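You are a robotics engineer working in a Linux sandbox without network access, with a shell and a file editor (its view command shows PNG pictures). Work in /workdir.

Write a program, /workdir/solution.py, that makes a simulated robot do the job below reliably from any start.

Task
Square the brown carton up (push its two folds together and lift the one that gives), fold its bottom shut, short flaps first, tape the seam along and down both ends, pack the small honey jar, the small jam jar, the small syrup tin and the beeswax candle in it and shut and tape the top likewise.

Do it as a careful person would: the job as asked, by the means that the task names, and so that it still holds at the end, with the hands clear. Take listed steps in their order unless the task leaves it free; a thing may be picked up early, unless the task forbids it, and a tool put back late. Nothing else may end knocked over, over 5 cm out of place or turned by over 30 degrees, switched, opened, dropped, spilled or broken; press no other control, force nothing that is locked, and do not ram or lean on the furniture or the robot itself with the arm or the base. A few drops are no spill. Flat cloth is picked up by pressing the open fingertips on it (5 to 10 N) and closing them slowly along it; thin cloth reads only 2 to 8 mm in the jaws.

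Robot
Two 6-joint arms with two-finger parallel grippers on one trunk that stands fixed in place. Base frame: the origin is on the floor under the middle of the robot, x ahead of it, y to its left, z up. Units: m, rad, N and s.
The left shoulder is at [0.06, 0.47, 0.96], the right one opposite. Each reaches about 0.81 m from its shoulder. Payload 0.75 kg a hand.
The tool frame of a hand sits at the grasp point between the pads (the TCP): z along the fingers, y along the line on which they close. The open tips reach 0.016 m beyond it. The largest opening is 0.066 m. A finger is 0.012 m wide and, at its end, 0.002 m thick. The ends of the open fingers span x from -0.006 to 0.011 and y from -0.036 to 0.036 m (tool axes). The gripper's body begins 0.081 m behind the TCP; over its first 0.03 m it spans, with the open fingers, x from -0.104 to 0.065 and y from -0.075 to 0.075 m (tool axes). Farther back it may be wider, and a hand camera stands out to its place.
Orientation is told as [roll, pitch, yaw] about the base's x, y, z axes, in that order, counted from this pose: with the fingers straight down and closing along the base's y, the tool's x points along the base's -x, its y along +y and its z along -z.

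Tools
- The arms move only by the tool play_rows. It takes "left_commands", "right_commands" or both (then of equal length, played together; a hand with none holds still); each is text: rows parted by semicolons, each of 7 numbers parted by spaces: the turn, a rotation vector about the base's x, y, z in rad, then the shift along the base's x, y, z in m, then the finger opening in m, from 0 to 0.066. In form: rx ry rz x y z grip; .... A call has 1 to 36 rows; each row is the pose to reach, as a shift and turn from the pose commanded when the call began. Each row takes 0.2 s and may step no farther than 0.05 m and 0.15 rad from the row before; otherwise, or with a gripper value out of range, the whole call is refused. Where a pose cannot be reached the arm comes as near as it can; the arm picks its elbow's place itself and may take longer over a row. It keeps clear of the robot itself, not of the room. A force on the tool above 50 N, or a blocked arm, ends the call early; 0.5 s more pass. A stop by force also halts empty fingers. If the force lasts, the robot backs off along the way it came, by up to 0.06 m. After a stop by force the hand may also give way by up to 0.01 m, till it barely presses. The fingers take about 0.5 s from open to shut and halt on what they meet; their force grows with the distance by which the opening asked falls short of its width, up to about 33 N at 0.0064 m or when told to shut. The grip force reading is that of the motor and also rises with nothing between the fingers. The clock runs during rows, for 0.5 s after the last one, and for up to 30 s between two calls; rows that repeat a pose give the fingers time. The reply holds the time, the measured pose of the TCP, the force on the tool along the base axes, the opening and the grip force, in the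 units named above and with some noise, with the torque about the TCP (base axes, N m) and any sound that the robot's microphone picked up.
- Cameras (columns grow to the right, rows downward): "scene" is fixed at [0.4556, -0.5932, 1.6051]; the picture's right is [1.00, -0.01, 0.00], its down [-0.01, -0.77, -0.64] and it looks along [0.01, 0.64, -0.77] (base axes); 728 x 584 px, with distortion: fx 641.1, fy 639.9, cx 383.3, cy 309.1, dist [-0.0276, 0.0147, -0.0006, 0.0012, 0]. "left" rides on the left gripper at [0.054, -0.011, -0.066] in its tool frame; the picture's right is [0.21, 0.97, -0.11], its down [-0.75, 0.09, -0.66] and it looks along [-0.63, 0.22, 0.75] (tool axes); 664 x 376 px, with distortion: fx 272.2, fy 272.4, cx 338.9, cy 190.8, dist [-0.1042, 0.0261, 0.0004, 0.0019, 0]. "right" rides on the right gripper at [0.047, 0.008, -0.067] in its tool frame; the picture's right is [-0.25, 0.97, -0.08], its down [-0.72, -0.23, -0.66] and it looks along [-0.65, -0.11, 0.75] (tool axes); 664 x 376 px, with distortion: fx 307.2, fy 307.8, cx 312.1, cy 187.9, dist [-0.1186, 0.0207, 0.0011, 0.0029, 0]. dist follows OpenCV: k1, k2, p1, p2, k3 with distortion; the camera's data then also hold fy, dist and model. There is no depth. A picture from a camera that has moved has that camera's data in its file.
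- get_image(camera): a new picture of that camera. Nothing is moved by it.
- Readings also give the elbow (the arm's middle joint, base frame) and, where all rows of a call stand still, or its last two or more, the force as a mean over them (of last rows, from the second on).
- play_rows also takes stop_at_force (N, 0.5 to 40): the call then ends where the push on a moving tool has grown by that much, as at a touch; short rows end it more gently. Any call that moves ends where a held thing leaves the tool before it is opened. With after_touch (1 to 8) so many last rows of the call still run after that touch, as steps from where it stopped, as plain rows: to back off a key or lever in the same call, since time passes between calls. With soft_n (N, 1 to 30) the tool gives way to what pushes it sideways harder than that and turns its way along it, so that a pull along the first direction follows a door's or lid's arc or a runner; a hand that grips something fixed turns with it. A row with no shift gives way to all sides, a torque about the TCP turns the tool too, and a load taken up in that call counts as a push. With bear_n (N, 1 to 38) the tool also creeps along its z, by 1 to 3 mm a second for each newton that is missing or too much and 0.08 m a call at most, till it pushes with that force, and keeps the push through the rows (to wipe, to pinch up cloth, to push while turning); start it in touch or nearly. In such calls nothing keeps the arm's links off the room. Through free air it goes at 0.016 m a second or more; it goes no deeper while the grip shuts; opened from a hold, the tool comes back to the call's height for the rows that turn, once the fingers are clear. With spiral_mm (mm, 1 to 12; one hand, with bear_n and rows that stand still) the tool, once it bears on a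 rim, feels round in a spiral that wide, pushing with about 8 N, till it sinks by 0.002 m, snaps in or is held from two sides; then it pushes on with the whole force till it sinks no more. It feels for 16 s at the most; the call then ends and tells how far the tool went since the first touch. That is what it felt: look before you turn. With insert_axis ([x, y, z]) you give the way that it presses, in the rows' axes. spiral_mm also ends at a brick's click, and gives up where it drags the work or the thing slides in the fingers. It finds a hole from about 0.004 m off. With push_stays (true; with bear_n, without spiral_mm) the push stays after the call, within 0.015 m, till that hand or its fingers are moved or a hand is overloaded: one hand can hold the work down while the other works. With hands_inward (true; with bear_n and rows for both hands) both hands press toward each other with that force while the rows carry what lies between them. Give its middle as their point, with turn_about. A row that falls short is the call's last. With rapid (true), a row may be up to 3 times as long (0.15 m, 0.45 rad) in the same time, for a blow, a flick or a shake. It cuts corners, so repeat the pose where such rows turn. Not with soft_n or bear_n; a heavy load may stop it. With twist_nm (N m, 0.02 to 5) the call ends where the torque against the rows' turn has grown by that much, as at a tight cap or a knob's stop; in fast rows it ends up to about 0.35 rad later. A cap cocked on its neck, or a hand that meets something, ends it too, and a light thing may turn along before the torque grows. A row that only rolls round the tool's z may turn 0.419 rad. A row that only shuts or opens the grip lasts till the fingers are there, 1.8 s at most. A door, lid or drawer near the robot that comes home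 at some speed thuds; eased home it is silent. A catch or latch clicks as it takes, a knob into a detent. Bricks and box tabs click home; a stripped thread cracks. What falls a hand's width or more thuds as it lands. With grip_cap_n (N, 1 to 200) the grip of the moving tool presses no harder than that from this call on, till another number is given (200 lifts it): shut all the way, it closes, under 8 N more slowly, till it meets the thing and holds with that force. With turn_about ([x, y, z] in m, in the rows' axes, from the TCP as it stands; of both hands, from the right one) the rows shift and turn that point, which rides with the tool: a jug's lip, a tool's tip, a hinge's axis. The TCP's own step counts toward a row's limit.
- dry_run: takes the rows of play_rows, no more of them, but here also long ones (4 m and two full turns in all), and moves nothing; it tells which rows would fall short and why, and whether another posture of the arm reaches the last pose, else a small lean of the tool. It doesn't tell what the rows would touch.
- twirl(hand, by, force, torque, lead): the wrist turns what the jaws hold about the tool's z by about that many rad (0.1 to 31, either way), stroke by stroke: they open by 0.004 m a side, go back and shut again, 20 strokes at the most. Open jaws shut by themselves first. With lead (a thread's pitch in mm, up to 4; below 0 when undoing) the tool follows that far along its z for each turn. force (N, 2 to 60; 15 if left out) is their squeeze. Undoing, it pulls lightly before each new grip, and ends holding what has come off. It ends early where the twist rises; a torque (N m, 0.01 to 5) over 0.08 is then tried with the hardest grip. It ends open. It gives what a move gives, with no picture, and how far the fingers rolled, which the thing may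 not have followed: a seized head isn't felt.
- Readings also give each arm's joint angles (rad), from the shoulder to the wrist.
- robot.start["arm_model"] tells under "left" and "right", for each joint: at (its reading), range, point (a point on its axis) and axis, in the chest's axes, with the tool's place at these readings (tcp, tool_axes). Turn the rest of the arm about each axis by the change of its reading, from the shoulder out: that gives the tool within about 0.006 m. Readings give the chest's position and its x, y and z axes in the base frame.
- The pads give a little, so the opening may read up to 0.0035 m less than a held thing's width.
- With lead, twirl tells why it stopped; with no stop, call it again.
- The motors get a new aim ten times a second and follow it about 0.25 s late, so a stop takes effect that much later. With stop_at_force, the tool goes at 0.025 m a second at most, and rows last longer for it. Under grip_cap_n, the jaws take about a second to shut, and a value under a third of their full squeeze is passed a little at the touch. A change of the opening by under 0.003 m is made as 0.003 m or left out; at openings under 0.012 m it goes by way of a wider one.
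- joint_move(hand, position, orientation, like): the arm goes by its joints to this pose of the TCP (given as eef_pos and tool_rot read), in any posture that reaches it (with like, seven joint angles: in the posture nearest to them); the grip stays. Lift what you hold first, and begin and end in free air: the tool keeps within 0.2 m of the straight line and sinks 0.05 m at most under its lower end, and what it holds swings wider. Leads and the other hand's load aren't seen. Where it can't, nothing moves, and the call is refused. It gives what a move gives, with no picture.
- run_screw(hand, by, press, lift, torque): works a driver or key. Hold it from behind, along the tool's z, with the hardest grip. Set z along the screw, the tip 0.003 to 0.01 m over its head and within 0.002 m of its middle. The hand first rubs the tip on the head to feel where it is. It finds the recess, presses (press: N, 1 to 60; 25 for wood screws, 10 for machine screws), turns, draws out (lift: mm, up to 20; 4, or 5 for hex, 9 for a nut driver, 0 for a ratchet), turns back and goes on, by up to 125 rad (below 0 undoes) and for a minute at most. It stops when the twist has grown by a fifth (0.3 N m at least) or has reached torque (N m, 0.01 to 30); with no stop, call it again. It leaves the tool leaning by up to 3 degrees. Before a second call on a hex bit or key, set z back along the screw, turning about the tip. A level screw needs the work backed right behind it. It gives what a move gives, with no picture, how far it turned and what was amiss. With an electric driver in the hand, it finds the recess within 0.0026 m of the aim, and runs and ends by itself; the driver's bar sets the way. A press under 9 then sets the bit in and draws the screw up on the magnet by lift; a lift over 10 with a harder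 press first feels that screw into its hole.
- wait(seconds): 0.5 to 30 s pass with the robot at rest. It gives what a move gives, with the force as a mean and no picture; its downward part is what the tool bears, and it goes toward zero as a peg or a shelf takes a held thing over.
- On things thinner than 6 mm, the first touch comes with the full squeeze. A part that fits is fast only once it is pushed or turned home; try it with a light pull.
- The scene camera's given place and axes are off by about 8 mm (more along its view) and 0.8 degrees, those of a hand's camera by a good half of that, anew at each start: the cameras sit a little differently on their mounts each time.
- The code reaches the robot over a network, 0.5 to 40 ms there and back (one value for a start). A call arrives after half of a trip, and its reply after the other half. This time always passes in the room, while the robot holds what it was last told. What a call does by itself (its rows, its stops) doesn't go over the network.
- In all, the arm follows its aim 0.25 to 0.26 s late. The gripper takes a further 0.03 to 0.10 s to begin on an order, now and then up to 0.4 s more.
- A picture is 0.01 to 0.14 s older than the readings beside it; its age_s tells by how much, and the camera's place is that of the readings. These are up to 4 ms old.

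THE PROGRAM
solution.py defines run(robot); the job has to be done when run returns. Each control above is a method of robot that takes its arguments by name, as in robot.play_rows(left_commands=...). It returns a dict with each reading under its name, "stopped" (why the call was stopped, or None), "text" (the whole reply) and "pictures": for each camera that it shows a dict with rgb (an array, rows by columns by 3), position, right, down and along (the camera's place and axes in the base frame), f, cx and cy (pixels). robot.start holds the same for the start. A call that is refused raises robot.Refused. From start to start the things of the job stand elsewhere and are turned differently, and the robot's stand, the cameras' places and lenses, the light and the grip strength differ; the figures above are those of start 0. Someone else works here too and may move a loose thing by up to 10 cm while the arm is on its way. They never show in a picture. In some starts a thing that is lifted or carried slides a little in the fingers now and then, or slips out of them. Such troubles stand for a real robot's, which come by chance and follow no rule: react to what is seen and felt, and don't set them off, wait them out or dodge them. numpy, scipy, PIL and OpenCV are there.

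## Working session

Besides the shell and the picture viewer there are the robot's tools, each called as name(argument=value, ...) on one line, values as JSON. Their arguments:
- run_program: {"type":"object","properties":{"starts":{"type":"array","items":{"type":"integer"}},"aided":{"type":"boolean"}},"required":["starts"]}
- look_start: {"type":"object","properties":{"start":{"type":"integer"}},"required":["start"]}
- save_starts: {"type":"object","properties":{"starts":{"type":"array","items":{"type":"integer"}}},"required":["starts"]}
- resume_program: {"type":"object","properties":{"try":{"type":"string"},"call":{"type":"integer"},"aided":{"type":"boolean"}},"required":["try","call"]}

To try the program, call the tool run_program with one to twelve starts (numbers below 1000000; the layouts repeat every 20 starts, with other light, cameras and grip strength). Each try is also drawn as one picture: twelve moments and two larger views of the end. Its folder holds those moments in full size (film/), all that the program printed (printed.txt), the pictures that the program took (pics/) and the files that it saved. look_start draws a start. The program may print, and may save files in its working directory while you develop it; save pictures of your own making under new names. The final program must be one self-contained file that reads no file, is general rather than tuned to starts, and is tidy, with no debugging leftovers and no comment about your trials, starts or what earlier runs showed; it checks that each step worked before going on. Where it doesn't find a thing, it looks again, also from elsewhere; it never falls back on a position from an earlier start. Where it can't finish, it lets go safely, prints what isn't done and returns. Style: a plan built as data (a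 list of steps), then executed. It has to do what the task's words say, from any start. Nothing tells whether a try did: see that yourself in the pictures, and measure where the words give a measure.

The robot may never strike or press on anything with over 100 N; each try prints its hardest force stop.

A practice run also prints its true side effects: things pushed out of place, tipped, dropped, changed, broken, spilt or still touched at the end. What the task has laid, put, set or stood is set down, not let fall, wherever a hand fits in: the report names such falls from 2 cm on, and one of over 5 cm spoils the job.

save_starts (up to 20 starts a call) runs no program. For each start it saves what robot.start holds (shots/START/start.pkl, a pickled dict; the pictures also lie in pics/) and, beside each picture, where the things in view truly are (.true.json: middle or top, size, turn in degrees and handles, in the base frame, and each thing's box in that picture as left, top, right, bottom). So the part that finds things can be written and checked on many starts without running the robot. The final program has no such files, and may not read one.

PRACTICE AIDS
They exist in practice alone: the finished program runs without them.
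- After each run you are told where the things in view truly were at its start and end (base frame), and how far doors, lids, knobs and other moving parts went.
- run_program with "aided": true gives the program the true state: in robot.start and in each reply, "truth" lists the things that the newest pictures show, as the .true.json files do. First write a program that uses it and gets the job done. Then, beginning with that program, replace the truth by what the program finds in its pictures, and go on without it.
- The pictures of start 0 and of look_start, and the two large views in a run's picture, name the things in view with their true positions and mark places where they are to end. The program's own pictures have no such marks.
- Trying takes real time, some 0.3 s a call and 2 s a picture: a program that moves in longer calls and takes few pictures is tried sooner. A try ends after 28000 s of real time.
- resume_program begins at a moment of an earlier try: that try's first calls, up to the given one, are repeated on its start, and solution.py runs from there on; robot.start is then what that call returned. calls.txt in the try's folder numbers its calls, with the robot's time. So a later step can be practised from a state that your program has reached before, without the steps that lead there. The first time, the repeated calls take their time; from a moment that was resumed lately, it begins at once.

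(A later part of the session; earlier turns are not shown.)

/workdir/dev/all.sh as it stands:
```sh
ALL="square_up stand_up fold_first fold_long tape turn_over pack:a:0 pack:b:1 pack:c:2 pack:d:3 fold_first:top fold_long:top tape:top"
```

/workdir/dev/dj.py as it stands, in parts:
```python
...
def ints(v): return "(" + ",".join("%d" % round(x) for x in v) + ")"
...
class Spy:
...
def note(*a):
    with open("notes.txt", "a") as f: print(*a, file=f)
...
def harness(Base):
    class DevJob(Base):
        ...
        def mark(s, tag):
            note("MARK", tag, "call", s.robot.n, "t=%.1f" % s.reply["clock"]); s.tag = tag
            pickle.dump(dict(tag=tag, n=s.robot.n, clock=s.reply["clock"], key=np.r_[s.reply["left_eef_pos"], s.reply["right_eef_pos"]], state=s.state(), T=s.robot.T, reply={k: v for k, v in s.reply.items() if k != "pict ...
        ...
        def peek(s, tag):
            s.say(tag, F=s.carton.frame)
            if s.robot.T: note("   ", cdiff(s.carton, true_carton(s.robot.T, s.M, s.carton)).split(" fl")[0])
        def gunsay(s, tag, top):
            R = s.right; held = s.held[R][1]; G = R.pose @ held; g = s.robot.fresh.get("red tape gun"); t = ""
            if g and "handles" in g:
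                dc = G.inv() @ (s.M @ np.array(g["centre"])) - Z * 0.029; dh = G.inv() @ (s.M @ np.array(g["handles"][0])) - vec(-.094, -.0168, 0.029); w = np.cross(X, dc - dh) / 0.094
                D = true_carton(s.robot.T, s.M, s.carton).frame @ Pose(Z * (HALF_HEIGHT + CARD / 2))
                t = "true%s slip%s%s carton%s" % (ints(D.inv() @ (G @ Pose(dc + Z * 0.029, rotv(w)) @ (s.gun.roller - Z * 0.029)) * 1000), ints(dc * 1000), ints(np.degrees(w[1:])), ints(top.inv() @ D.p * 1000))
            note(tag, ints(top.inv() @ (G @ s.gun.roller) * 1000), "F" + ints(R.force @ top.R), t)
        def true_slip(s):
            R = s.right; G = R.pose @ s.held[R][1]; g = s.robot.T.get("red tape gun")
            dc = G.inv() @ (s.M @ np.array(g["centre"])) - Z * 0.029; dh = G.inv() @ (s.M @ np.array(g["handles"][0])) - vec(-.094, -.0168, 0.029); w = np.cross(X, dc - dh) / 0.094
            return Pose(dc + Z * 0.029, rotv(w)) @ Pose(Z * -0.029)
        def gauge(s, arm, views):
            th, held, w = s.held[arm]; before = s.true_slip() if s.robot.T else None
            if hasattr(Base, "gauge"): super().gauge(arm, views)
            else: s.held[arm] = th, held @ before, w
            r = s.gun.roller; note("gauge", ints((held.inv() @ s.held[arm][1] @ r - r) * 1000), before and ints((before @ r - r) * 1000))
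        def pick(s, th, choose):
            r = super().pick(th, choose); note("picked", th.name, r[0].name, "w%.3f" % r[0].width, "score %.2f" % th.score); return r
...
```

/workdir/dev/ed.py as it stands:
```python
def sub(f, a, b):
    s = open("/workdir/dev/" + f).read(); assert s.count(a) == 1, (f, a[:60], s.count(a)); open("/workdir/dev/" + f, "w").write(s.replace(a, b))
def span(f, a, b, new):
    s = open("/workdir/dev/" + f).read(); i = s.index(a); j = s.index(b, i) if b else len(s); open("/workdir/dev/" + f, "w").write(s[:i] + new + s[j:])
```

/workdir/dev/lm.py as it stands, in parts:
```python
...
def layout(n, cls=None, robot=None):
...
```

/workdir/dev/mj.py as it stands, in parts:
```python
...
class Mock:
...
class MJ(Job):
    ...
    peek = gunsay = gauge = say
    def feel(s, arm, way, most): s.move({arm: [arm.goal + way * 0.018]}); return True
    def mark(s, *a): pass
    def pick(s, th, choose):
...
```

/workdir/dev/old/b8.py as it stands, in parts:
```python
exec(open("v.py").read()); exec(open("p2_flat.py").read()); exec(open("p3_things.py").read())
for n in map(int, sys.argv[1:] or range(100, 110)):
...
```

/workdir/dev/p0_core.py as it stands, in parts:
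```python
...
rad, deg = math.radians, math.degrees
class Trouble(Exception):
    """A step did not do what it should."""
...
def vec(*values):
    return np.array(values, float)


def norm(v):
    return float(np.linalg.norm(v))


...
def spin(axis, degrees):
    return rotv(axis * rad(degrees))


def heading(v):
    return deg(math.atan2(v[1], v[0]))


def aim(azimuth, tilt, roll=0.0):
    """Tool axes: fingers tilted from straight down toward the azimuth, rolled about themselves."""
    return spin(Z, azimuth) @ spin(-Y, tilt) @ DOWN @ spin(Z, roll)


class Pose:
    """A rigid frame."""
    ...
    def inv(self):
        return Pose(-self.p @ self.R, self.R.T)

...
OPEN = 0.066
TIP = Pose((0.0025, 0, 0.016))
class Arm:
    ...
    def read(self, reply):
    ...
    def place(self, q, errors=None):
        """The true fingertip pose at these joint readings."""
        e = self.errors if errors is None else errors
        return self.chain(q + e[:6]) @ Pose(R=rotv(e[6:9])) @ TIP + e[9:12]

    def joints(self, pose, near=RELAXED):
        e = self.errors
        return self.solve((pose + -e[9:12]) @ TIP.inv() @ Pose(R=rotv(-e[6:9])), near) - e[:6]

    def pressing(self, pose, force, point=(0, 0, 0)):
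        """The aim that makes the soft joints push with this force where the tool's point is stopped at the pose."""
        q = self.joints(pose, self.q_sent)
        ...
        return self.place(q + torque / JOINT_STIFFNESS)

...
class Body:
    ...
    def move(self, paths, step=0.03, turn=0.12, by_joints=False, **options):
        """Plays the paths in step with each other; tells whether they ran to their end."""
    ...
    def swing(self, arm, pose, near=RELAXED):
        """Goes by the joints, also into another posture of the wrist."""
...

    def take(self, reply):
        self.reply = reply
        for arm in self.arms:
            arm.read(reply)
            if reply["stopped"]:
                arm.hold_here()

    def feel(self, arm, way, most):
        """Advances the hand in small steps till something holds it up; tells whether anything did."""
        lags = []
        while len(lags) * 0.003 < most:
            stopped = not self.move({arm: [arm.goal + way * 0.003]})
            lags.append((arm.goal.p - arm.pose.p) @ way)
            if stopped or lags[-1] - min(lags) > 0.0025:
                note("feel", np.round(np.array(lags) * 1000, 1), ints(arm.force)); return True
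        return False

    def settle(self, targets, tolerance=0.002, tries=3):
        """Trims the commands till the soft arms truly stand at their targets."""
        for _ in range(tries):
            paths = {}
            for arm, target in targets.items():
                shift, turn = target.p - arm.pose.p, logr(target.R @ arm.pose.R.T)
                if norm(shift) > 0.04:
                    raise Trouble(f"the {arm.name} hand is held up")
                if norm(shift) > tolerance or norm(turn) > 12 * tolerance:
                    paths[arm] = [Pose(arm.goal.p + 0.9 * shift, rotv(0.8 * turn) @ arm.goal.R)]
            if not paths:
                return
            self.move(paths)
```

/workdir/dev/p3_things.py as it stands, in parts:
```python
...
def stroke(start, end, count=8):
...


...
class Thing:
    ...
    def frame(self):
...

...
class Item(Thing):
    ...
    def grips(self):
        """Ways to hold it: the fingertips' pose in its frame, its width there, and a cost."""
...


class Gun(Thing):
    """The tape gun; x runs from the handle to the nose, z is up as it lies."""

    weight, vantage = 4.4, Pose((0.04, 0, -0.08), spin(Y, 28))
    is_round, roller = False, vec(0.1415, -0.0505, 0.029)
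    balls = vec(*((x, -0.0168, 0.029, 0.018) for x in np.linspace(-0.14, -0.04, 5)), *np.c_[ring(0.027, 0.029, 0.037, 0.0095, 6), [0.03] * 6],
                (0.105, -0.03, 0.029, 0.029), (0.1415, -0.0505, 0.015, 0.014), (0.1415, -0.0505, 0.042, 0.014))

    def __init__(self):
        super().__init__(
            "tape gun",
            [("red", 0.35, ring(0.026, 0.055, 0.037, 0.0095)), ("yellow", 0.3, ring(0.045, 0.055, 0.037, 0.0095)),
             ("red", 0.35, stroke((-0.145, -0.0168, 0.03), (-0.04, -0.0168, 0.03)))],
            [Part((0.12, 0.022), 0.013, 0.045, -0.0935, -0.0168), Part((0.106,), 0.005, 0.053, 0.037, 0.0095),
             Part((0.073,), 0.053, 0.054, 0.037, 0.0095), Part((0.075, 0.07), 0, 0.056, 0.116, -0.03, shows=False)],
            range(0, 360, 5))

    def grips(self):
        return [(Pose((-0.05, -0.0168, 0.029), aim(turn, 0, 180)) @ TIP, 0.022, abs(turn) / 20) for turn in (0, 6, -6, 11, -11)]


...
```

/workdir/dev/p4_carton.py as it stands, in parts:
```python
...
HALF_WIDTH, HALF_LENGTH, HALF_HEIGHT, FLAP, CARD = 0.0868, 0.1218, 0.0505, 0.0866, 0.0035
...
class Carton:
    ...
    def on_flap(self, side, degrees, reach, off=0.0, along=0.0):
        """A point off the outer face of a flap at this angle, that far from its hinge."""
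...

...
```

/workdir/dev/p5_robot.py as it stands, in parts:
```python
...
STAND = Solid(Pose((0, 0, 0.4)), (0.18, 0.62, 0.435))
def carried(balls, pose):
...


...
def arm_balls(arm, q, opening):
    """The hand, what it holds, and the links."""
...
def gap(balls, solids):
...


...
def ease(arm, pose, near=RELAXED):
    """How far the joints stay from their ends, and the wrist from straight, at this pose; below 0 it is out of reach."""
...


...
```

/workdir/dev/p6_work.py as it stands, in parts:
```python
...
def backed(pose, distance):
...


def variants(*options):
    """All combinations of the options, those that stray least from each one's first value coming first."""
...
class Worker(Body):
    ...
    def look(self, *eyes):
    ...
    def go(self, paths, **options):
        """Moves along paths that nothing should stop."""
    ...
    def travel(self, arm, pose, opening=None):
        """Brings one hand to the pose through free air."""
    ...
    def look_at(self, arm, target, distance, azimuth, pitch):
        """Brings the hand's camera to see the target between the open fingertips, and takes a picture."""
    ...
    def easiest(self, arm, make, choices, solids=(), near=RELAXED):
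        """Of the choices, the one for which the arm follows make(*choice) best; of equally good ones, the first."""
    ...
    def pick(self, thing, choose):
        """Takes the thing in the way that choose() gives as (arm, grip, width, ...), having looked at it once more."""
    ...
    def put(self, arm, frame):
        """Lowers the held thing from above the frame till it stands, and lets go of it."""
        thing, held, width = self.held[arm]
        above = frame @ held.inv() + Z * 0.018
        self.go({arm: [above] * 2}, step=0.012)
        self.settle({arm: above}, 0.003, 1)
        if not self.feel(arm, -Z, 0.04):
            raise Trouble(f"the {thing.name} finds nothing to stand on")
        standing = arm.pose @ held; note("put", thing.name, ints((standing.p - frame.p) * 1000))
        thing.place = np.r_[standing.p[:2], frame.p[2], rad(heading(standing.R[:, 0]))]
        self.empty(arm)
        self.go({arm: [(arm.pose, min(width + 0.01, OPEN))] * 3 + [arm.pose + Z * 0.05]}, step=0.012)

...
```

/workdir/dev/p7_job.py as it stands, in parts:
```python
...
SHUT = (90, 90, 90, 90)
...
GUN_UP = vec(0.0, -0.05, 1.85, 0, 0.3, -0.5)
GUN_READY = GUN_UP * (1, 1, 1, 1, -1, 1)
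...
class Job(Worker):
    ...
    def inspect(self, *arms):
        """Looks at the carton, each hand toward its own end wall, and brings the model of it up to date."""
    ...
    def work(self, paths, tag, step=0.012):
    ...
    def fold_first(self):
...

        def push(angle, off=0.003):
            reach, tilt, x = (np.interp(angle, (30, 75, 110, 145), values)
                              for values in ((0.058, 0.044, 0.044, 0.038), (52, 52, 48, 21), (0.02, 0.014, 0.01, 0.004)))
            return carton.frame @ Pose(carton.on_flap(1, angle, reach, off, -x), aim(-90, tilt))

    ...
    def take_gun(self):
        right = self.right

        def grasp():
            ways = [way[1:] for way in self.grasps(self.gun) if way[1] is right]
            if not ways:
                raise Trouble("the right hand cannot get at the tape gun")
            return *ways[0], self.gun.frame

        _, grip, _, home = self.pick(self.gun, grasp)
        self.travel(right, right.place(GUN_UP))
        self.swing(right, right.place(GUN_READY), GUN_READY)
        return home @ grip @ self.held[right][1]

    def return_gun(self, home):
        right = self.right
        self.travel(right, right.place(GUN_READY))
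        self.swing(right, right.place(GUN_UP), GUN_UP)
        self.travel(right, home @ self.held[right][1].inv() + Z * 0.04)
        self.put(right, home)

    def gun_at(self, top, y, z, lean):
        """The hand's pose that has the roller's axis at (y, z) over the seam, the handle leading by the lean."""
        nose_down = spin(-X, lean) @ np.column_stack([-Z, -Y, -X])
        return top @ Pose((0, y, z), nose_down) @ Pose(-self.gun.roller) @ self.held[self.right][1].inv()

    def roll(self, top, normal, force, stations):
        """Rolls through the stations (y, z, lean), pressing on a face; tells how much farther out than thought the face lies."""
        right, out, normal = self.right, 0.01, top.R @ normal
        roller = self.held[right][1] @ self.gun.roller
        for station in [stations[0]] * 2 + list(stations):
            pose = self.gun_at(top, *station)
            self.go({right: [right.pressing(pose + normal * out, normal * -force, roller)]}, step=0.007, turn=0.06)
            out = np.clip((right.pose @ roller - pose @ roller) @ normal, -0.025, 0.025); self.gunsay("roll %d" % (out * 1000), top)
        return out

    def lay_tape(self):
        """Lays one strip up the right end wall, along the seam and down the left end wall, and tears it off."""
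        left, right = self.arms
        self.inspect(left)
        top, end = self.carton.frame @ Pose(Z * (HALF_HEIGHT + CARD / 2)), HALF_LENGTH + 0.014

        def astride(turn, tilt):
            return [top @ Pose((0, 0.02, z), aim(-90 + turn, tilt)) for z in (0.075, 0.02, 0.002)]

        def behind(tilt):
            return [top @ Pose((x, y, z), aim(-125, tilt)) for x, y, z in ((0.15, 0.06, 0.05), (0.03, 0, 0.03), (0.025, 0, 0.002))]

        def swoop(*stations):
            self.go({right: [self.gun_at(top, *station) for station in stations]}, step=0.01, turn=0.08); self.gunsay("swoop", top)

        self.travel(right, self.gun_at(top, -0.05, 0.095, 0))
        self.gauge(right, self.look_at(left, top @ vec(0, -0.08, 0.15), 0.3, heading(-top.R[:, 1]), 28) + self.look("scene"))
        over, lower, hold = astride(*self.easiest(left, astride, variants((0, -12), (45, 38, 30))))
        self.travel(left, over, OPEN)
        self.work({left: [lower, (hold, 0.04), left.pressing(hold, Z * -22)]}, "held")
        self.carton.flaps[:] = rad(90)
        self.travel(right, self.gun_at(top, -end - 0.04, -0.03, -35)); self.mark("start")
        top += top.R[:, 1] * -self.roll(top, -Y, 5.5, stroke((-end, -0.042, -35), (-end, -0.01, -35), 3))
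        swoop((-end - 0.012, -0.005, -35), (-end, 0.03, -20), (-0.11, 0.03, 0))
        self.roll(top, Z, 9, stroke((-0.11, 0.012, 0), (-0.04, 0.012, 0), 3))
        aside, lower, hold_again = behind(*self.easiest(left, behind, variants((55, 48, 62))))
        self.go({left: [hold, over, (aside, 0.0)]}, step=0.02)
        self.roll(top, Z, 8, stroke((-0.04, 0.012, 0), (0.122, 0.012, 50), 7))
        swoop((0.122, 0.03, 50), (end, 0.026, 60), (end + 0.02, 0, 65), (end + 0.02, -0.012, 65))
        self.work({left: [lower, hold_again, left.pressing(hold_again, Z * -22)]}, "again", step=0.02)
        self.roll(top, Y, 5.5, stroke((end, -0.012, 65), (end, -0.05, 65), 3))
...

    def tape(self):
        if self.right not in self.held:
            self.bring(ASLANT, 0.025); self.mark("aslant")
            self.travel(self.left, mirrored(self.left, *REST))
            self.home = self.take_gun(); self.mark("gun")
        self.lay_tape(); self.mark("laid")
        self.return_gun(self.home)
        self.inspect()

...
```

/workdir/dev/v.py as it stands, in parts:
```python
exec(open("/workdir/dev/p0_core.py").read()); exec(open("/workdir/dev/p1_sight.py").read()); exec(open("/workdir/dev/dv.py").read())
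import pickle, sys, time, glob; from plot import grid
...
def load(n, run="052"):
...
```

```bash
cd /workdir/dev; cat > /tmp/e.py <<'E'
from ed import *
span("p7_job.py", "        def push(angle, off=0.003):", "            return carton.frame @ Pose(carton.on_flap(1, angle, reach", '''        def push(angle, off=0.003):
            reach, tilt, x = (np.interp(angle, (22, 75, 110, 145), values)
                              for values in ((0.066, 0.044, 0.044, 0.038), (52, 52, 48, 21), (0.034, 0.031, 0.013, 0.004)))
''')
span("p7_job.py", "        _, grip, _, home = self.pick(self.gun, grasp)", "    def gun_at(", '''        _, grip, _, home = self.pick(self.gun, grasp)
        home = home @ grip @ self.held[right][1]
        self.go({right: [self.hoisted(home)]}, step=0.01)
        self.travel(right, right.place(GUN_UP))
        self.swing(right, right.place(GUN_READY), GUN_READY)
        return home

    def return_gun(self, home):
        right = self.right
        self.travel(right, right.place(GUN_READY))
        self.swing(right, right.place(GUN_UP), GUN_UP)
        self.travel(right, self.hoisted(home))
        self.put(right, home)

    def hoisted(self, home):
        """The hand's pose so high over the gun's place that its nose is free however it sags; from now on the arm allows for that."""
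        right, held = self.right, self.held[self.right][1]
        right.bulk = np.vstack([carried(self.gun.balls, held @ self.gun.sagged(angle)) for angle in (0, 22, 45)])
        return home @ held.inv() + (Z * 0.17 + (right.shoulder - home.p) * (0.06, 0.06, 0))

    def straighten_gun(self, top):
        """The heavy gun sags in the jaws when it is lifted; now that it hangs, a left fingertip pushes it back by its side plate."""
        left, right = self.arms
        self.travel(right, self.gun_at(top, 0.03, 0.09, 20))
        held = self.held[right][1]

        def nudge(turn, tilt):
            return [Pose(right.pose @ held @ self.gun.sagged(angle) @ self.gun.plate, top.R @ aim(turn, tilt)) for angle in (55, 40, 25, 10, 0)]

        first, *path = nudge(*self.easiest(left, nudge, variants((-130, -120), (75, 85, 65))))
        self.travel(left, first, 0.0); self.gunsay("sagged", top)
        self.work({left: path}, "nudged", 0.01)
        self.settle({left: path[-1]}); self.gunsay("straight", top); self.peek("settled")
        self.go({left: [backed(path[-2], 0.06)]})
        right.bulk = carried(self.gun.balls, held)

''')
sub("p7_job.py", '''        self.travel(right, self.gun_at(top, -0.05, 0.095, 0))
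        self.gauge(right, self.look_at(left, top @ vec(0, -0.08, 0.15), 0.3, heading(-top.R[:, 1]), 28) + self.look("scene"))
''', '''        self.straighten_gun(top)
        self.travel(right, self.gun_at(top, -end - 0.04, -0.03, -35))
''')
sub("p7_job.py", '''        self.carton.flaps[:] = rad(90)
        self.travel(right, self.gun_at(top, -end - 0.04, -0.03, -35)); self.mark("start")
''', '''        self.carton.flaps[:] = rad(90); self.mark("start")
''')
sub("p3_things.py", "    is_round, roller = False, vec(0.1415, -0.0505, 0.029)\n", "    is_round, handle, roller, plate = False, vec(-0.05, -0.0168, 0.029), vec(0.1415, -0.0505, 0.029), vec(0.1, -0.03, 0)\n")
sub("p3_things.py", '''        return [(Pose((-0.05, -0.0168, 0.029), aim(turn, 0, 180)) @ TIP, 0.022, abs(turn) / 20) for turn in (0, 6, -6, 11, -11)]
''', '''        return [(Pose(self.handle, aim(turn, 0, 180)) @ TIP, 0.022, abs(turn) / 20) for turn in (0, 6, -6, 11, -11)]

    def sagged(self, degrees):
        return Pose(self.handle, spin(Y, degrees)) @ Pose(-self.handle)
''')
span("p6_work.py", "        if not self.feel(arm, -Z, 0.04):", "        thing.place = np.r_[standing.p", '''        self.go({arm: [arm.pressing(arm.goal + Z * -0.018, Z * -(thing.weight + 2))] * 2}, step=0.005)
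        standing = arm.pose @ held; note("put", thing.name, ints((standing.p - frame.p) * 1000))
        if standing.p[2] > frame.p[2] + 0.025:
            raise Trouble(f"something is under the {thing.name}")
''')
span("p0_core.py", "    def feel(self, arm, way, most):", "    def settle(", "")
sub("mj.py", "    def feel(s, arm, way, most): s.move({arm: [arm.goal + way * 0.018]}); return True\n", "")
span("dj.py", "        def true_slip(s):", "        def pick(s, th", "")
E
PYTHONPATH=. python3 /tmp/e.py; cat mj_extra.py; V=1 python3 mj.py "square_up stand_up fold_first fold_long tape" 5 0 2>&1 | cut -c1-200 | grep -v look
cat > /tmp/t.py <<'E'
exec(open("/workdir/dev/mj.py").read())
j = layout(5, MJ, Mock()); R = j.right; j.held[R] = (j.gun, j.gun.grips()[0][0].inv(), 0.022); R.bulk = carried(j.gun.balls, j.held[R][1]); end = HALF_LENGTH + 0.014
for x in (0.41, 0.45):
  for on in (True, False):
    C = standing(Pose((x, -0.07, j.level), spin(Z, 43)), 0, on, SHUT); top = C.frame @ Pose(Z * (HALF_HEIGHT + CARD / 2))
    for y, leans in ((-end, (-35, -45, -55, -65)), (end, (65, 75, 85, 95))):
        print(x, on, *["%d: %.2f/%.2f g%d |" % (l, *[ease(R, j.gun_at(top, y, z, l), GUN_READY) for z in (-0.045, -0.01)], 1000 * gap(arm_balls(R, R.joints(j.gun_at(top, y, -0.045, l), GUN_READY), 0.022), [j.table, STAND])) for l in leans], R.joints(j.gun_at(top, y, -0.045, leans[2]), GUN_READY).round(2))
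E
python3 /tmp/t.py
```

```text
LOG = []
def note(*a):
    if a[0] == "easiest" and os.environ.get("V"): print("   ", *a[1:])
def _p(s, arm, *a):
    s.between[arm.name] = 0.0024; Job.pinch(s, arm, *a); s.between[arm.name] = 0
MJ.pinch = _p
def _c(s, *a):
    keep = Arm.pressing; Arm.pressing = lambda arm, pose, *a: pose
    try: Job.crack_open(s, *a)
    finally: Arm.pressing = keep
MJ.crack_open = _c
    <lambda> (0, 0, 32) 0.0
    <lambda> (0,) 0.0
    tipping (20, -0.06, 90) 0.1
    gripped (20,) 0.0
    gripped (62,) 0.0
    far (103, 38) 0.0
    near (-40, 36) 0.0
    dragging (50, 180) 0.1
    nudge (-130, 75) 0.0
    astride (0, 45) 0.0
    behind (55,) 0.0
5 ok 307s/5s jam(39,18)(50,32) tap(40,-54)(39,-54)
    <lambda> (-0.025, 0, 45) 0.1
    <lambda> (0,) 0.1
    tipping (20, -0.12, 90) 0.4
    gripped (20,) 0.0
    dragging (30, 0) 0.0
    gripped (62,) 0.0
    far (103, 38) 0.0
    near (-40, 36) 0.0
    dragging (50, 180) 0.1
    nudge (-130, 75) 0.0
    astride (0, 45) 0.0
    behind (55,) 0.0
0 ok 363s/7s hon(40,28)(34,41) jam(42,-26)(50,-36) can(57,-24)(58,-30) tap(64,-36)(64,-36)
0.41 True -35: 0.68/0.62 g130 | -45: 0.73/0.68 g119 | -55: 0.64/0.72 g98 | -65: 0.55/0.63 g77 | [ 0.09  0.56  1.81 -0.83 -0.99  1.5 ]
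0.41 True 65: 0.55/0.61 g89 | 75: 0.46/0.52 g57 | 85: 0.37/0.44 g24 | 95: 0.28/0.36 g-8 | [ 1.6   0.83  1.39  1.08 -1.02 -2.26]
0.41 False -35: 0.62/0.70 g45 | -45: 0.52/0.61 g34 | -55: 0.42/0.52 g13 | -65: 0.32/0.42 g-7 | [ 0.09  0.78  1.78 -0.76 -1.12  1.35]
0.41 False 65: 0.37/0.45 g4 | 75: 0.27/0.35 g-27 | 85: 0.17/0.25 g-60 | 95: 0.07/0.16 g-71 | [ 1.6   1.03  1.32  1.02 -1.09 -2.13]
0.45 True -35: 0.64/0.58 g130 | -45: 0.63/0.63 g119 | -55: 0.55/0.62 g98 | -65: 0.46/0.53 g77 | [ 0.08  0.65  1.62 -0.89 -0.93  1.59]
0.45 True 65: 0.54/0.60 g89 | 75: 0.45/0.52 g57 | 85: 0.36/0.44 g24 | 95: 0.28/0.36 g-8 | [ 1.52  0.84  1.39  1.02 -0.97 -2.23]
0.45 False -35: 0.53/0.61 g45 | -45: 0.44/0.53 g34 | -55: 0.35/0.43 g13 | -65: 0.25/0.34 g-7 | [ 0.08  0.85  1.59 -0.8  -1.04  1.44]
0.45 False 65: 0.36/0.44 g4 | 75: 0.26/0.35 g-27 | 85: 0.16/0.25 g-34 | 95: 0.07/0.16 g-55 | [ 1.52  1.04  1.32  0.95 -1.04 -2.1 ]
```

```bash
cd /workdir/dev; . ./all.sh; ./mkd survey $ALL
```

```text
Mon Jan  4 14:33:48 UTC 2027
```

resume_program(try="084_start125", call=146, aided=true)

```text
start 125: the program ran to its end; ended at 775 s after 265 calls; force stops 0; side effects: none; picture: runs/085_start125/film.png
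truly, at the start (base frame, m): brown carton middle [0.454, -0.031, 0.742], turned -104.0 degrees; small honey jar middle [0.495, -0.432, 0.774], turned 9.0 degrees; brown carton inside top [0.411, -0.02, 0.829], turned -104.0 degrees; small jam jar middle [0.394, 0.175, 0.771], turned 138.0 degrees; small syrup tin middle [0.572, 0.195, 0.776], turned -62.0 degrees; beeswax candle middle [0.269, -0.387, 0.77], turned 114.0 degrees; brown carton back bottom flap middle [0.321, -0.173, 0.752], turned to 0.0 degrees (shut 90.0, open 0.0); brown carton left bottom flap middle [0.375, 0.025, 0.749], turned to 0.0 degrees (shut 90.0, open 0.0); brown carton back wall middle [0.412, -0.196, 0.752], turned to 178.0 degrees (shut 90.0, open 0.0); brown carton front bottom flap middle [0.363, -0.008, 0.742], turned to 0.0 degrees (shut 90.0, open 0.0); brown carton left wall middle [0.463, 0.003, 0.749], turned to 2.0 degrees (shut 90.0, open 0.0); brown carton back top flap middle [0.503, -0.219, 0.752], turned to 0.0 degrees (shut 90.0, open 0.0); brown carton left top flap middle [0.55, -0.019, 0.749], turned to 0.0 degrees (shut 90.0, open 0.0); brown carton front top flap middle [0.545, -0.054, 0.742], turned to 0.0 degrees (shut 90.0, open 0.0); red tape gun middle [0.395, -0.54, 0.769], turned -36.0 degrees; carton leaflet middle [0.754, -0.194, 0.873], turned -99.0 degrees
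truly, at the end (base frame, m): brown carton middle [0.487, -0.009, 0.792], turned -55.0 degrees; small honey jar middle [0.509, -0.092, 0.781], turned -60.0 degrees; small jam jar middle [0.429, -0.14, 0.778], turned 21.0 degrees; small syrup tin middle [0.387, -0.078, 0.781], turned -101.0 degrees; beeswax candle middle [0.445, -0.038, 0.773], turned 32.0 degrees; brown carton right top flap middle [0.461, -0.126, 0.84], turned to 88.4 degrees (shut 90.0, open 0.0); brown carton right wall middle [0.487, -0.161, 0.792], turned to 88.4 degrees (shut 90.0, open 0.0); brown carton front top flap middle [0.458, -0.029, 0.869], turned to 53.2 degrees (shut 90.0, open 0.0); brown carton back top flap middle [0.372, -0.095, 0.873], turned to 45.6 degrees (shut 90.0, open 0.0); brown carton right bottom flap middle [0.461, -0.126, 0.746], turned to 89.7 degrees (shut 90.0, open 0.0); brown carton back wall middle [0.347, -0.113, 0.793], turned to 91.6 degrees (shut 90.0, open 0.0); brown carton left top flap middle [0.373, 0.004, 0.84], turned to 88.7 degrees (shut 90.0, open 0.0); brown carton left wall middle [0.347, 0.038, 0.793], turned to 88.4 degrees (shut 90.0, open 0.0); carton leaflet middle [0.754, -0.194, 0.873], turned -99.0 degrees; brown carton left bottom flap middle [0.373, 0.004, 0.746], turned to 89.7 degrees (shut 90.0, open 0.0); red tape gun middle [0.41, -0.552, 0.769], turned -35.0 degrees
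truly, parts that move: brown carton back bottom flap turns from 90 (shut) to 0 (open) degrees: 0 at the start, -3.6 to 90.3 on the way, 90 at the end; brown carton left bottom flap turns from 90 (shut) to 0 (open) degrees: 0 at the start, 0 to 144.1 on the way, 89.7 at the end; brown carton back wall turns from 90 (shut) to 0 (open) degrees: 178 at the start, 83.2 to 178 on the way, 91.6 at the end; brown carton front bottom flap turns from 90 (shut) to 0 (open) degrees: 0 at the start, -0.6 to 90.3 on the way, 90 at the end; brown carton left wall turns from 90 (shut) to 0 (open) degrees: 2 at the start, 2 to 96.8 on the way, 88.4 at the end; brown carton back top flap turns from 90 (shut) to 0 (open) degrees: 0 at the start, -2.2 to 90.3 on the way, 45.6 at the end; brown carton left top flap turns from 90 (shut) to 0 (open) degrees: 0 at the start, 0 to 149.2 on the way, 88.7 at the end; brown carton front top flap turns from 90 (shut) to 0 (open) degrees: 0 at the start, -1.6 to 90.3 on the way, 53.2 at the end
resumed 084_start125 aslant 0.0003
TROUBLE tape:top the carton does not stay at its workplace [1674, 1498]
```

```bash
cd /workdir/dev; ./nt 85 - | sed -n '1,/MARK tape/p' | cut -c1-125 | tr '\n' ';' | sed 's/;TEXT [0-9]* heard:/ */g' | tr ';' '\n' | sed 's/ F([^)]*)//'; grep "^put\|MARK" ../runs/085_start125/notes.txt | tr '\n' ';'; ./nt 85 fold_long:top | cut -c1-150
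```

```text
== 085_start125
guess (0,0,0) yaw0 sh-2/-2 fl(53,89,46,89)/(53,89,46,89) dz-1
MARK aslant call 5 t=256.2
again 2 True ta0.95/223(1,1,1)
picked tape gun right w0.022 score 0.95
MARK gun call 15 t=280.7
guess (0,0,0) yaw0 sh-2/-2 fl(53,89,46,89)/(53,89,46,89) dz-1
sagged (2,30,94) true(76,29,100) slip(5,1,-21)(22,0) carton(0,0,0)
nudged L(32,24,189) e(2,0,-3) R(17,63,337) e(0,-1,4) F(-10,-4,-7) kb=52 fb=46 lb=89 lw=88 rb=89 | (0,0,0) yaw0 sh-2/
straight (2,30,94) true(0,28,90) slip(4,1,0)(-1,0) carton(0,0,0)
settled L(31,23,193) e(2,-1,-2) R(17,63,337) e(0,-1,4) F(-9,-3,-5) kb=52 fb=46 lb=89 lw=88 rb=89 | (0,0,0) yaw0 sh-
held L(-1,22,54) e(-7,-20,56) R(18,-314,161) e(2,-1,2) F(0,-1,2) kb=90 fb=90 lb=90 lw=88 rb=90 | (-2,-2,0) yaw0 
MARK start call 26 t=309.4
roll 0 (1,-136,-39) true(1,-136,-48) slip(7,2,-1)(0,1) carton(2,2,0)
roll -7 (1,-128,-41) true(0,-138,-60) slip(6,6,0)(0,5) carton(2,2,0)
roll -14 (1,-121,-42) true(2,-136,-65) slip(6,7,-1)(1,7) carton(2,2,0)
roll -20 (2,-115,-29) true(2,-136,-56) slip(5,9,-1)(0,8) carton(2,2,0)
roll -25 (1,-110,-10) true(0,-135,-41) slip(5,11,0)(0,10) carton(2,2,0)
swoop (2,-109,29) true(4,-89,17) slip(12,2,-1)(1,1) carton(2,-23,0) * rip
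roll 10 (0,-112,22) true(0,-89,11) slip(12,0,0)(1,0) carton(2,-23,0)
roll 9 (-1,-113,22) true(-1,-88,10) slip(12,0,-1)(0,-1) carton(2,-23,0)
roll 9 (-1,-112,21) true(-3,-86,10) slip(12,0,0)(0,-1) carton(2,-23,0) * rip
roll 9 (-4,-80,21) true(-6,-58,10) slip(11,1,0)(0,0) carton(2,-23,0) * rip
roll 9 (-4,-44,21) true(-5,-22,10) slip(11,1,0)(0,0) carton(2,-23,0)
roll 9 (-4,-42,21) true(-6,-19,11) slip(11,0,-1)(0,0) carton(2,-22,0)
roll 9 (-4,-42,21) true(-5,-20,10) slip(11,1,-1)(0,0) carton(2,-22,0)
roll 9 (-4,-42,21) true(-4,-20,10) slip(11,1,-1)(0,0) carton(2,-22,0) * rip, rip
roll 9 (0,-15,21) true(-3,3,11) slip(11,1,0)(0,0) carton(2,-22,0) * rip
roll 8 (-1,14,21) true(-3,28,11) slip(10,2,0)(0,1) carton(2,-22,0) * rip
roll 6 (0,38,19) true(-3,49,11) slip(10,3,0)(0,2) carton(2,-22,0) * rip
roll 1 (-2,68,14) true(-4,71,11) slip(10,5,0)(0,4) carton(2,-22,0) * rip
roll -6 (-4,95,6) true(-3,91,11) slip(8,7,-1)(1,7) carton(2,-22,0) * rip
roll -17 (-5,125,-5) true(-5,115,11) slip(7,10,-1)(1,9) carton(2,-22,0)
swoop (1,156,-9) true(1,183,-34) slip(14,-7,-1)(1,-7) carton(2,-22,0)
again L(24,29,55) e(-3,-14,53) R(16,340,154) e(-1,1,3) F(1,0,0) kb=90 fb=90 lb=90 lw=88 rb=90 | (-2,-2,0) yaw0 sh
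roll -4 (2,132,-12) true(1,158,-36) slip(14,-7,0)(0,-7) carton(2,-23,0)
roll -16 (2,120,-13) true(2,145,-37) slip(14,-7,0)(1,-7) carton(2,-23,0)
roll -16 (0,119,-12) true(6,145,-35) slip(14,-7,-2)(2,-7) carton(2,-23,0)
roll -18 (0,117,-21) true(4,144,-46) slip(14,-7,-1)(2,-7) carton(2,-23,0)
roll -18 (0,117,-39) true(6,135,-53) slip(13,-3,-1)(2,-3) carton(2,-23,0) * snap
swoop (3,170,68) true(4,205,51) slip(14,-5,-1)(1,-6) carton(2,-22,0)
MARK laid call 56 t=367.2
put tape gun (0,-1,4)
guess (-2,-2,0) yaw0 sh-2/-2 fl(90,90,90,90)/(90,90,90,90) dz-1
MARK tape call 67 t=394.1
MARK aslant call 5 t=256.2;MARK gun call 15 t=280.7;MARK start call 26 t=309.4;MARK laid call 56 t=367.2;put tape gun (0,-1,4);MARK tape call 67 t=394.1;MARK across call 78 t=411.3;MARK turn_over call 85 t=440.6;put honey jar (-2,0,0);MARK pack:a:0 call 115 t=493.4;put jam jar (0,0,-1);MARK pack:b:1 call 145 t=547.3;put syrup tin (0,2,-2);MARK pack:c:2 call 166 t=581.5;put candle (4,0,12);MARK pack:d:3 call 196 t=632.1;MARK fold_first:top call 213 t=658.0;MARK across call 219 t=664.6;MARK fold_long:top call 238 t=722.6;== 085_start125
MARK fold_long:top call 238 t=722.6
guess (0,4,0) yaw-5 sh2/1 fl(50,87,50,87)/(53,89,46,88) dz-1
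pinch 0.0026 R(43,-87,84) e(2,1,-1) F(-6,-5,6) kb=90 kt=46 fb=90 ft=54 lb=90 lt=89 lw=88 rb=90 rt=88
dragged L(50,219,215) e(1,0,-1) F(-2,-10,1) R(42,-89,84) e(1,-1,-1) F(-11,4,3) kb=90 kt=46 fb=90 ft=54 lb=90 lt=89 lw=88 rb=90 rt=88 | (-11,-5,0) yaw8
guess (-11,-5,0) yaw8 sh1/1 fl(53,89,46,88)/(53,89,46,88) dz-1
pinch 0.0026 R(43,-88,85) e(2,0,0) F(-11,1,3) kb=90 kt=46 fb=90 ft=53 lb=90 lt=89 lw=88 rb=90 rt=88
dragged L(34,198,215) e(-1,0,-1) F(2,9,-3) R(42,-89,85) e(1,-1,0) F(-11,5,3) kb=90 kt=46 fb=90 ft=53 lb=90 lt=89 lw=88 rb=90 rt=88 | (-11,-5,0) yaw8 s
guess (-11,-5,0) yaw8 sh1/1 fl(53,89,46,88)/(53,89,46,88) dz-1
pinch 0.0026 R(43,-88,85) e(1,1,0) F(-12,0,5) kb=90 kt=46 fb=90 ft=53 lb=90 lt=89 lw=88 rb=90 rt=88
dragged L(34,198,215) e(-1,0,0) F(2,9,-5) R(42,-88,85) e(1,0,0) F(-8,6,4) kb=90 kt=46 fb=90 ft=54 lb=90 lt=89 lw=88 rb=90 rt=88 | (-11,-5,0) yaw8 sh1/
TROUBLE the carton does not stay at its workplace
```

```bash
cd /workdir/dev; cat > x1.py <<'E'
def run(robot):
    j = harness(Job)(robot); L, R = j.arms
    top, end = j.carton.frame @ Pose(Z * (HALF_HEIGHT + CARD / 2)), HALF_LENGTH + 0.014
    roller = j.held[R][1] @ j.gun.roller
    def at(*s): return j.gun_at(top, *s)
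    for step in (0.005, 0.01, 0.02, 0.03, 0.045):
        j.go({R: [at(-end - 0.033, -0.032, -50)] * 2}, step=0.01, turn=0.08)
        j.go({R: [at(-end + 0.012, -0.032, -50)] * 2}, step=step); heard = "rip" in j.reply["text"]; j.gunsay("dab %.3f" % step, top)
        if heard: break
    j.go({R: [at(-end - 0.03, -0.03, -50), at(-end - 0.03, 0.05, -20), at(-0.07, 0.11, 10), at(-0.06, 0.04, 10), at(-0.06, 0.03, 10)]}, step=0.01, turn=0.08); j.gunsay("over", top)
    k = 5 / ((at(-0.06, 0.012, 10) @ roller - R.pressing(at(-0.06, 0.012, 10), Z * -5, roller) @ roller)[2] * 1000); s = "k=%.2f N/mm:" % k
    for z in np.arange(0.028, -0.01, -0.0015):
        j.go({R: [at(-0.06, z, 10)] * 2}); s += " %.1f/%.1f/%.1f" % ((top.inv() @ (R.pose @ roller))[2] * 1000, (R.pose @ roller - R.goal @ roller)[2] * 1000, R.force[2])
        if "rip" in j.reply["text"]: break
    note(s); j.gunsay("top", top)
E
./mkx x1.py
```

```text
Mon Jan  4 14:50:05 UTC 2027
```

resume_program(try="085_start125", call=172, aided=true)

```text
start 125: the program crashed; ended at 314 s after 2 calls; force stops 0; side effects: gift carton back bottom is still touched; gift carton front bottom is still touched; gift tape gun is still touched; picture: runs/086_start125/film.png
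truly, at the start (base frame, m): brown carton middle [0.454, -0.031, 0.742], turned -104.0 degrees; small honey jar middle [0.495, -0.432, 0.774], turned 9.0 degrees; brown carton inside top [0.411, -0.02, 0.829], turned -104.0 degrees; small jam jar middle [0.394, 0.175, 0.771], turned 138.0 degrees; small syrup tin middle [0.572, 0.195, 0.776], turned -62.0 degrees; beeswax candle middle [0.269, -0.387, 0.77], turned 114.0 degrees; brown carton back bottom flap middle [0.321, -0.173, 0.752], turned to 0.0 degrees (shut 90.0, open 0.0); brown carton left bottom flap middle [0.375, 0.025, 0.749], turned to 0.0 degrees (shut 90.0, open 0.0); brown carton back wall middle [0.412, -0.196, 0.752], turned to 178.0 degrees (shut 90.0, open 0.0); brown carton front bottom flap middle [0.363, -0.008, 0.742], turned to 0.0 degrees (shut 90.0, open 0.0); brown carton left wall middle [0.463, 0.003, 0.749], turned to 2.0 degrees (shut 90.0, open 0.0); brown carton back top flap middle [0.503, -0.219, 0.752], turned to 0.0 degrees (shut 90.0, open 0.0); brown carton left top flap middle [0.55, -0.019, 0.749], turned to 0.0 degrees (shut 90.0, open 0.0); brown carton front top flap middle [0.545, -0.054, 0.742], turned to 0.0 degrees (shut 90.0, open 0.0); red tape gun middle [0.395, -0.54, 0.769], turned -36.0 degrees; carton leaflet middle [0.754, -0.194, 0.873], turned -99.0 degrees
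truly, at the end (base frame, m): brown carton middle [0.345, -0.127, 0.877], turned -47.0 degrees; small honey jar middle [0.495, -0.432, 0.774], turned 9.0 degrees; brown carton inside top [0.409, -0.068, 0.921], turned -47.0 degrees; small jam jar middle [0.505, 0.311, 0.771], turned 138.0 degrees; small syrup tin middle [0.575, 0.197, 0.776], turned -67.0 degrees; beeswax candle middle [0.269, -0.387, 0.77], turned 114.0 degrees; brown carton front bottom flap middle [0.377, -0.098, 0.927], turned to 90.3 degrees (shut 90.0, open 0.0); brown carton left bottom flap middle [0.356, -0.014, 0.923], turned to 90.0 degrees (shut 90.0, open 0.0); brown carton back bottom flap middle [0.445, -0.043, 0.927], turned to 90.3 degrees (shut 90.0, open 0.0); red tape gun middle [0.596, -0.273, 0.941], turned 132.0 degrees; brown carton right bottom flap middle [0.466, -0.127, 0.923], turned to 90.0 degrees (shut 90.0, open 0.0); brown carton left wall middle [0.328, 0.019, 0.877], turned to 87.7 degrees (shut 90.0, open 0.0); brown carton back wall middle [0.477, -0.014, 0.877], turned to 92.3 degrees (shut 90.0, open 0.0); brown carton right wall middle [0.494, -0.159, 0.877], turned to 87.7 degrees (shut 90.0, open 0.0); brown carton left top flap middle [0.328, 0.019, 0.787], turned to 0.0 degrees (shut 90.0, open 0.0); brown carton front top flap middle [0.345, -0.127, 0.783], turned to -0.3 degrees (shut 90.0, open 0.0)
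truly, parts that move: brown carton back bottom flap turns from 90 (shut) to 0 (open) degrees: 0 at the start, 0 to 90.3 on the way, 90.3 at the end; brown carton left bottom flap turns from 90 (shut) to 0 (open) degrees: 0 at the start, 0 to 90 on the way, 90 at the end; brown carton back wall turns from 90 (shut) to 0 (open) degrees: 178 at the start, 92.2 to 178 on the way, 92.3 at the end; brown carton front bottom flap turns from 90 (shut) to 0 (open) degrees: 0 at the start, 0 to 90.3 on the way, 90.3 at the end; brown carton left wall turns from 90 (shut) to 0 (open) degrees: 2 at the start, 2 to 87.8 on the way, 87.7 at the end; brown carton back top flap turns from 90 (shut) to 0 (open) degrees: 0 at the start, 0 to 0.2 on the way, 0.2 at the end; brown carton left top flap turns from 90 (shut) to 0 (open) degrees: 0 at the start, 0 to 0 on the way, 0 at the end; brown carton front top flap turns from 90 (shut) to 0 (open) degrees: 0 at the start, -0.3 to 0.7 on the way, -0.3 at the end
resumed 085_start125 start 0.0005
Traceback (most recent call last):
  File "solution.py", line 1879, in run
    j.go({R: [at(-end - 0.03, -0.03, -50), at(-end - 0.03, 0.05, -20), at(-0.07, 0.11, 10), at(-0.06, 0.04, 10), at(-0.06, 0.03, 10)]}, step=0.01, turn=0.08); j.gunsay("over", top)
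    ~~~~^^^^^^^^^^^^^^^^^^^^^^^^^^^^^^^^^^^^^^^^^^^^^^^^^^^^^^^^^^^^^^^^^^^^^^^^^^^^^^^^^^^^^^^^^^^^^^^^^^^^^^^^^^^^^^^^^^^^^^^^^^^^^^^^^^^^^^^^^^^^^^^^^^^^^
  File "solution.py", line 1056, in go
    if not self.move(paths, **options):
           ~~~~~~~~~^^^^^^^^^^^^^^^^^^
  File "solution.py", line 218, in move
    legs = {arm: self.leg(arm, *now[arm][:2], ends[arm][0], count, by_joints) for arm in paths}
                 ~~~~~~~~^^^^^^^^^^^^^^^^^^^^^^^^^^^^^^^^^^^^^^^^^^^^^^^^^^^^
  File "solution.py", line 241, in leg
    raise Trouble(f"the {arm.name} arm does not reach {end.p.round(3)} (joints {leg[-1].round(2)})")
<run_path>.Trouble: the right arm does not reach [ 0.47  -0.111  1.234] (joints [ 0.68 -0.09  1.77 -0.64 -0.14  0.46])
```

```bash
cd /workdir/dev; cat ../runs/086*/notes.txt
```

```text
dab 0.005 (1,-132,-36) F(9,-10,-10) true(-1,-137,-49) slip(4,4,0)(0,3) carton(2,2,0)
```

```bash
cd /workdir/dev; cat > /tmp/t.py <<'E'
exec(open("/workdir/dev/mj.py").read())
j = layout(5, MJ, Mock()); L, R = j.arms; j.held[R] = (j.gun, j.gun.grips()[0][0].inv(), 0.022); R.bulk = carried(j.gun.balls, j.held[R][1]); end = HALF_LENGTH + 0.014
for on in (True, False):
    C = standing(Pose((0.41, -0.07, j.level), spin(Z, 43)), 0, on, SHUT); top = C.frame @ Pose(Z * (HALF_HEIGHT + CARD / 2))
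    for (x, y, az, tilt, roll) in ((0.025, 0, -125, 55, 0), (0.025, 0, -125, 40, 0), (0.025, -0.03, -125, 45, 0), (0.035, -0.02, -135, 55, 0), (0.035, -0.02, -135, 45, 0), (0.03, -0.02, -125, 55, 45), (0.03, -0.02, -125, 55, -45), (0.03, -0.02, -125, 30, 0)):
        P = top @ Pose((x, y, 0.002), aim(az, tilt, roll)); A = arm_balls(L, L.joints(P), 0); s = ""
        for dy, z in ((0, -0.012), (-0.018, -0.012), (-0.018, -0.04), (-0.03, 0.01)):
            B = arm_balls(R, R.joints(j.gun_at(top, end + dy, z, 65), GUN_READY), 0.022)
            D = np.linalg.norm(A[:, None, :3] - B[:, :3], axis=2) - A[:, None, 3] - B[:, 3]; i = np.unravel_index(D.argmin(), D.shape); s += " %d%s" % (D.min() * 1000, ints(i))
        print(on, (x, y, az, tilt, roll), "%.2f" % ease(L, P), s)
E
python3 /tmp/t.py; ls ../runs/085_start125/film
```

```text
True (0.025, 0, -125, 55, 0) 0.39  27(8,29) 14(8,29) 19(8,23) -5(8,29)
True (0.025, 0, -125, 40, 0) 0.55  46(8,23) 28(8,23) 31(8,24) 11(8,29)
True (0.025, -0.03, -125, 45, 0) 0.46  64(19,25) 50(8,29) 55(8,24) 29(8,29)
True (0.035, -0.02, -135, 55, 0) 0.47  56(8,29) 43(8,29) 50(8,23) 27(8,29)
True (0.035, -0.02, -135, 45, 0) 0.43  65(8,29) 51(8,29) 55(8,24) 32(8,29)
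True (0.03, -0.02, -125, 55, 45) 0.42  41(8,30) 30(8,29) 36(8,29) 17(8,30)
True (0.03, -0.02, -125, 55, -45) 0.42  50(14,30) 37(14,30) 45(14,29) 21(14,30)
True (0.03, -0.02, -125, 30, 0) 0.33  56(20,25) 57(19,25) 63(8,24) 42(8,29)
False (0.025, 0, -125, 55, 0) 0.32  27(8,29) 14(8,29) 19(8,23) -5(8,29)
False (0.025, 0, -125, 40, 0) 0.44  46(8,23) 28(8,23) 31(8,24) 11(8,29)
False (0.025, -0.03, -125, 45, 0) 0.36  65(8,29) 50(8,29) 55(8,24) 29(8,29)
False (0.035, -0.02, -135, 55, 0) 0.34  56(8,29) 43(8,29) 50(8,23) 27(8,29)
False (0.035, -0.02, -135, 45, 0) 0.33  65(8,29) 51(8,29) 55(8,24) 32(8,29)
False (0.03, -0.02, -125, 55, 45) 0.34  41(8,30) 30(8,29) 36(8,29) 17(8,30)
False (0.03, -0.02, -125, 55, -45) 0.34  50(14,30) 37(14,30) 45(14,29) 21(14,30)
False (0.03, -0.02, -125, 30, 0) 0.29  77(19,25) 61(8,23) 63(8,24) 42(8,29)
00_0s.png
01_61s.png
02_115s.png
03_190s.png
04_254s.png
05_355s.png
06_464s.png
07_553s.png
08_587s.png
09_638s.png
10_703s.png
11_775s.png
```

```bash
cd /workdir/dev; ./nt 82 gun 27 | sed -n '43,52p' | cut -c1-90; cat > /tmp/e.py <<'E'
from ed import *
span("p7_job.py", "    def roll(self, top, normal, force, stations):", "    def tape(self):", '''    def roll(self, top, stations, push=np.zeros(3)):
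        """Takes the roller through the stations (y, z, lean) with a push; tells whether tape was heard to come off the roll."""
        roller = self.held[self.right][1] @ self.gun.roller
        path = [self.right.pressing(self.gun_at(top, *station), top.R @ push, roller) for station in stations]
        self.go({self.right: path + path[-1:]}, step=0.008, turn=0.07); self.gunsay("roll", top)
        return "rip" in self.heard

    def stick(self, top, station, inward):
        """Presses the roller on a wall just hard enough for the tape to take, since the gun gives way in the jaws; returns that push."""
        for force in (4.5, 6.5, 8.5):
            if self.roll(top, [station], inward * force):
                break
        return inward * force

    def lay_tape(self):
        """Lays one strip up the right end wall, along the seam and down the left end wall, and tears it off."""
        left, right = self.arms
        self.inspect(left)
        top, end = self.carton.frame @ Pose(Z * (HALF_HEIGHT + CARD / 2)), HALF_LENGTH + 0.014

        def astride(turn, tilt):
            return [top @ Pose((0, 0.02, z), aim(-90 + turn, tilt)) for z in (0.075, 0.02, 0.002)]

        def behind(tilt):
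            return [top @ Pose((x, y, z), aim(-130, tilt)) for x, y, z in ((0.15, 0.06, 0.05), (0.035, -0.02, 0.03), (0.03, -0.02, 0.002))]

        self.straighten_gun(top)
        self.travel(right, self.gun_at(top, -end - 0.04, -0.03, -50))
        over, lower, hold = astride(*self.easiest(left, astride, variants((0, -12), (45, 38, 30))))
        self.travel(left, over, OPEN)
        self.work({left: [lower, (hold, 0.04), left.pressing(hold, Z * -22)]}, "held")
        self.carton.flaps[:] = rad(90); self.mark("start")
        self.roll(top, [(-end, -0.016, -50), (-end, 0, -50)], self.stick(top, (-end, -0.032, -50), Y))
        self.roll(top, [(-end - 0.008, 0.012, -45), (-end + 0.005, 0.036, -20), (-0.112, 0.034, 0)])
        self.roll(top, [(-0.112, 0.012, 0)], Z * -8)
        slid = (top.inv() @ right.pose @ self.held[right][1] @ self.gun.roller)[2] - 0.012
        self.held[right] = self.gun, self.held[right][1] @ Pose(X * slid), self.held[right][2]
        self.roll(top, stroke((-0.112, 0.012, 0), (-0.04, 0.012, 0), 3), Z * -8)
        aside, lower, hold_again = behind(*self.easiest(left, behind, variants((45, 52, 38, 60))))
        self.go({left: [hold, over, (aside, 0.0)]}, step=0.02)
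        self.roll(top, stroke((-0.04, 0.012, 0), (0.12, 0.012, 28), 7), Z * -8)
        self.roll(top, [(0.124, 0.034, 35), (end, 0.036, 60), (end + 0.015, 0.01, 65), (end + 0.012, -0.006, 65)])
        self.work({left: [lower, hold_again, left.pressing(hold_again, Z * -22)]}, "again", step=0.02)
        self.roll(top, [(end, -0.027, 65), (end, -0.048, 65)], self.stick(top, (end, -0.006, 65), -Y))
        self.roll(top, [(0.16, -0.048, 60), (0.17, -0.04, 30), (0.17, 0.07, 30)])
        self.go({left: [hold_again, lower, aside]}, step=0.02)

''')
sub("p0_core.py", '''        self.reply = reply
        for arm in self.arms:
''', '''        self.reply = reply
        self.heard = "".join(line for line in reply["text"].splitlines() if line.startswith("heard"))
        for arm in self.arms:
''')
E
PYTHONPATH=. python3 /tmp/e.py; ./m2 "square_up stand_up fold_first fold_long tape"; python3 -c "
import pickle
f=open('/workdir/runs/085_start125/marks.pkl','rb'); r=pickle.load(f); print(list(r['reply']))"
```

```text
roll -3 (1,133,-12) F(8,16,-7) true(1,136,-17) slip(2,-4,-2)(0,0) carton(2,-3,0)
TEXT 47 heard: rip
roll -3 (0,132,-27) F(1,7,0) true(1,135,-32) slip(3,-3,-3)(0,0) carton(2,-3,0)
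TEXT 48 heard: rip
roll -3 (0,132,-46) F(1,6,1) true(2,136,-52) slip(2,-4,-3)(0,-1) carton(2,-3,0)
TEXT 49 heard: snap
swoop (4,168,71) F(0,1,-10) true(5,175,65) slip(4,-4,-2)(0,-1) carton(2,-3,0)
MARK laid call 50 t=358.8
feel [-1.8 -1.3 -0.1  1.4] (1,1,3)
put tape gun (2,0,8)
ok:  0:352s/7s 1:327s/7s 2:304s/5s 3:324s/5s 4:338s/7s 5:297s/4s 6:309s/5s 7:304s/5s 8:323s/5s 9:321s/6s 10:307s/5s 11:333s/7s 12:331s/5s 13:309s/5s 14:297s/4s 15:307s/5s 16:310s/5s 17:309s/5s 18:323s/5s 19:339s/7s
['stopped', 'text', 'clock', 'left_eef_pos', 'left_tool_rot', 'left_contact_force', 'left_moment', 'left_grip_width', 'left_gripper_force', 'left_joint angles', 'left_elbow', 'right_eef_pos', 'right_tool_rot', 'right_contact_force', 'right_moment', 'right_grip_width', 'right_gripper_force', 'right_joint angles', 'right_elbow', "right joints allow a turn about the tool's z of", 'chest position', 'chest axes', 'truth']
```

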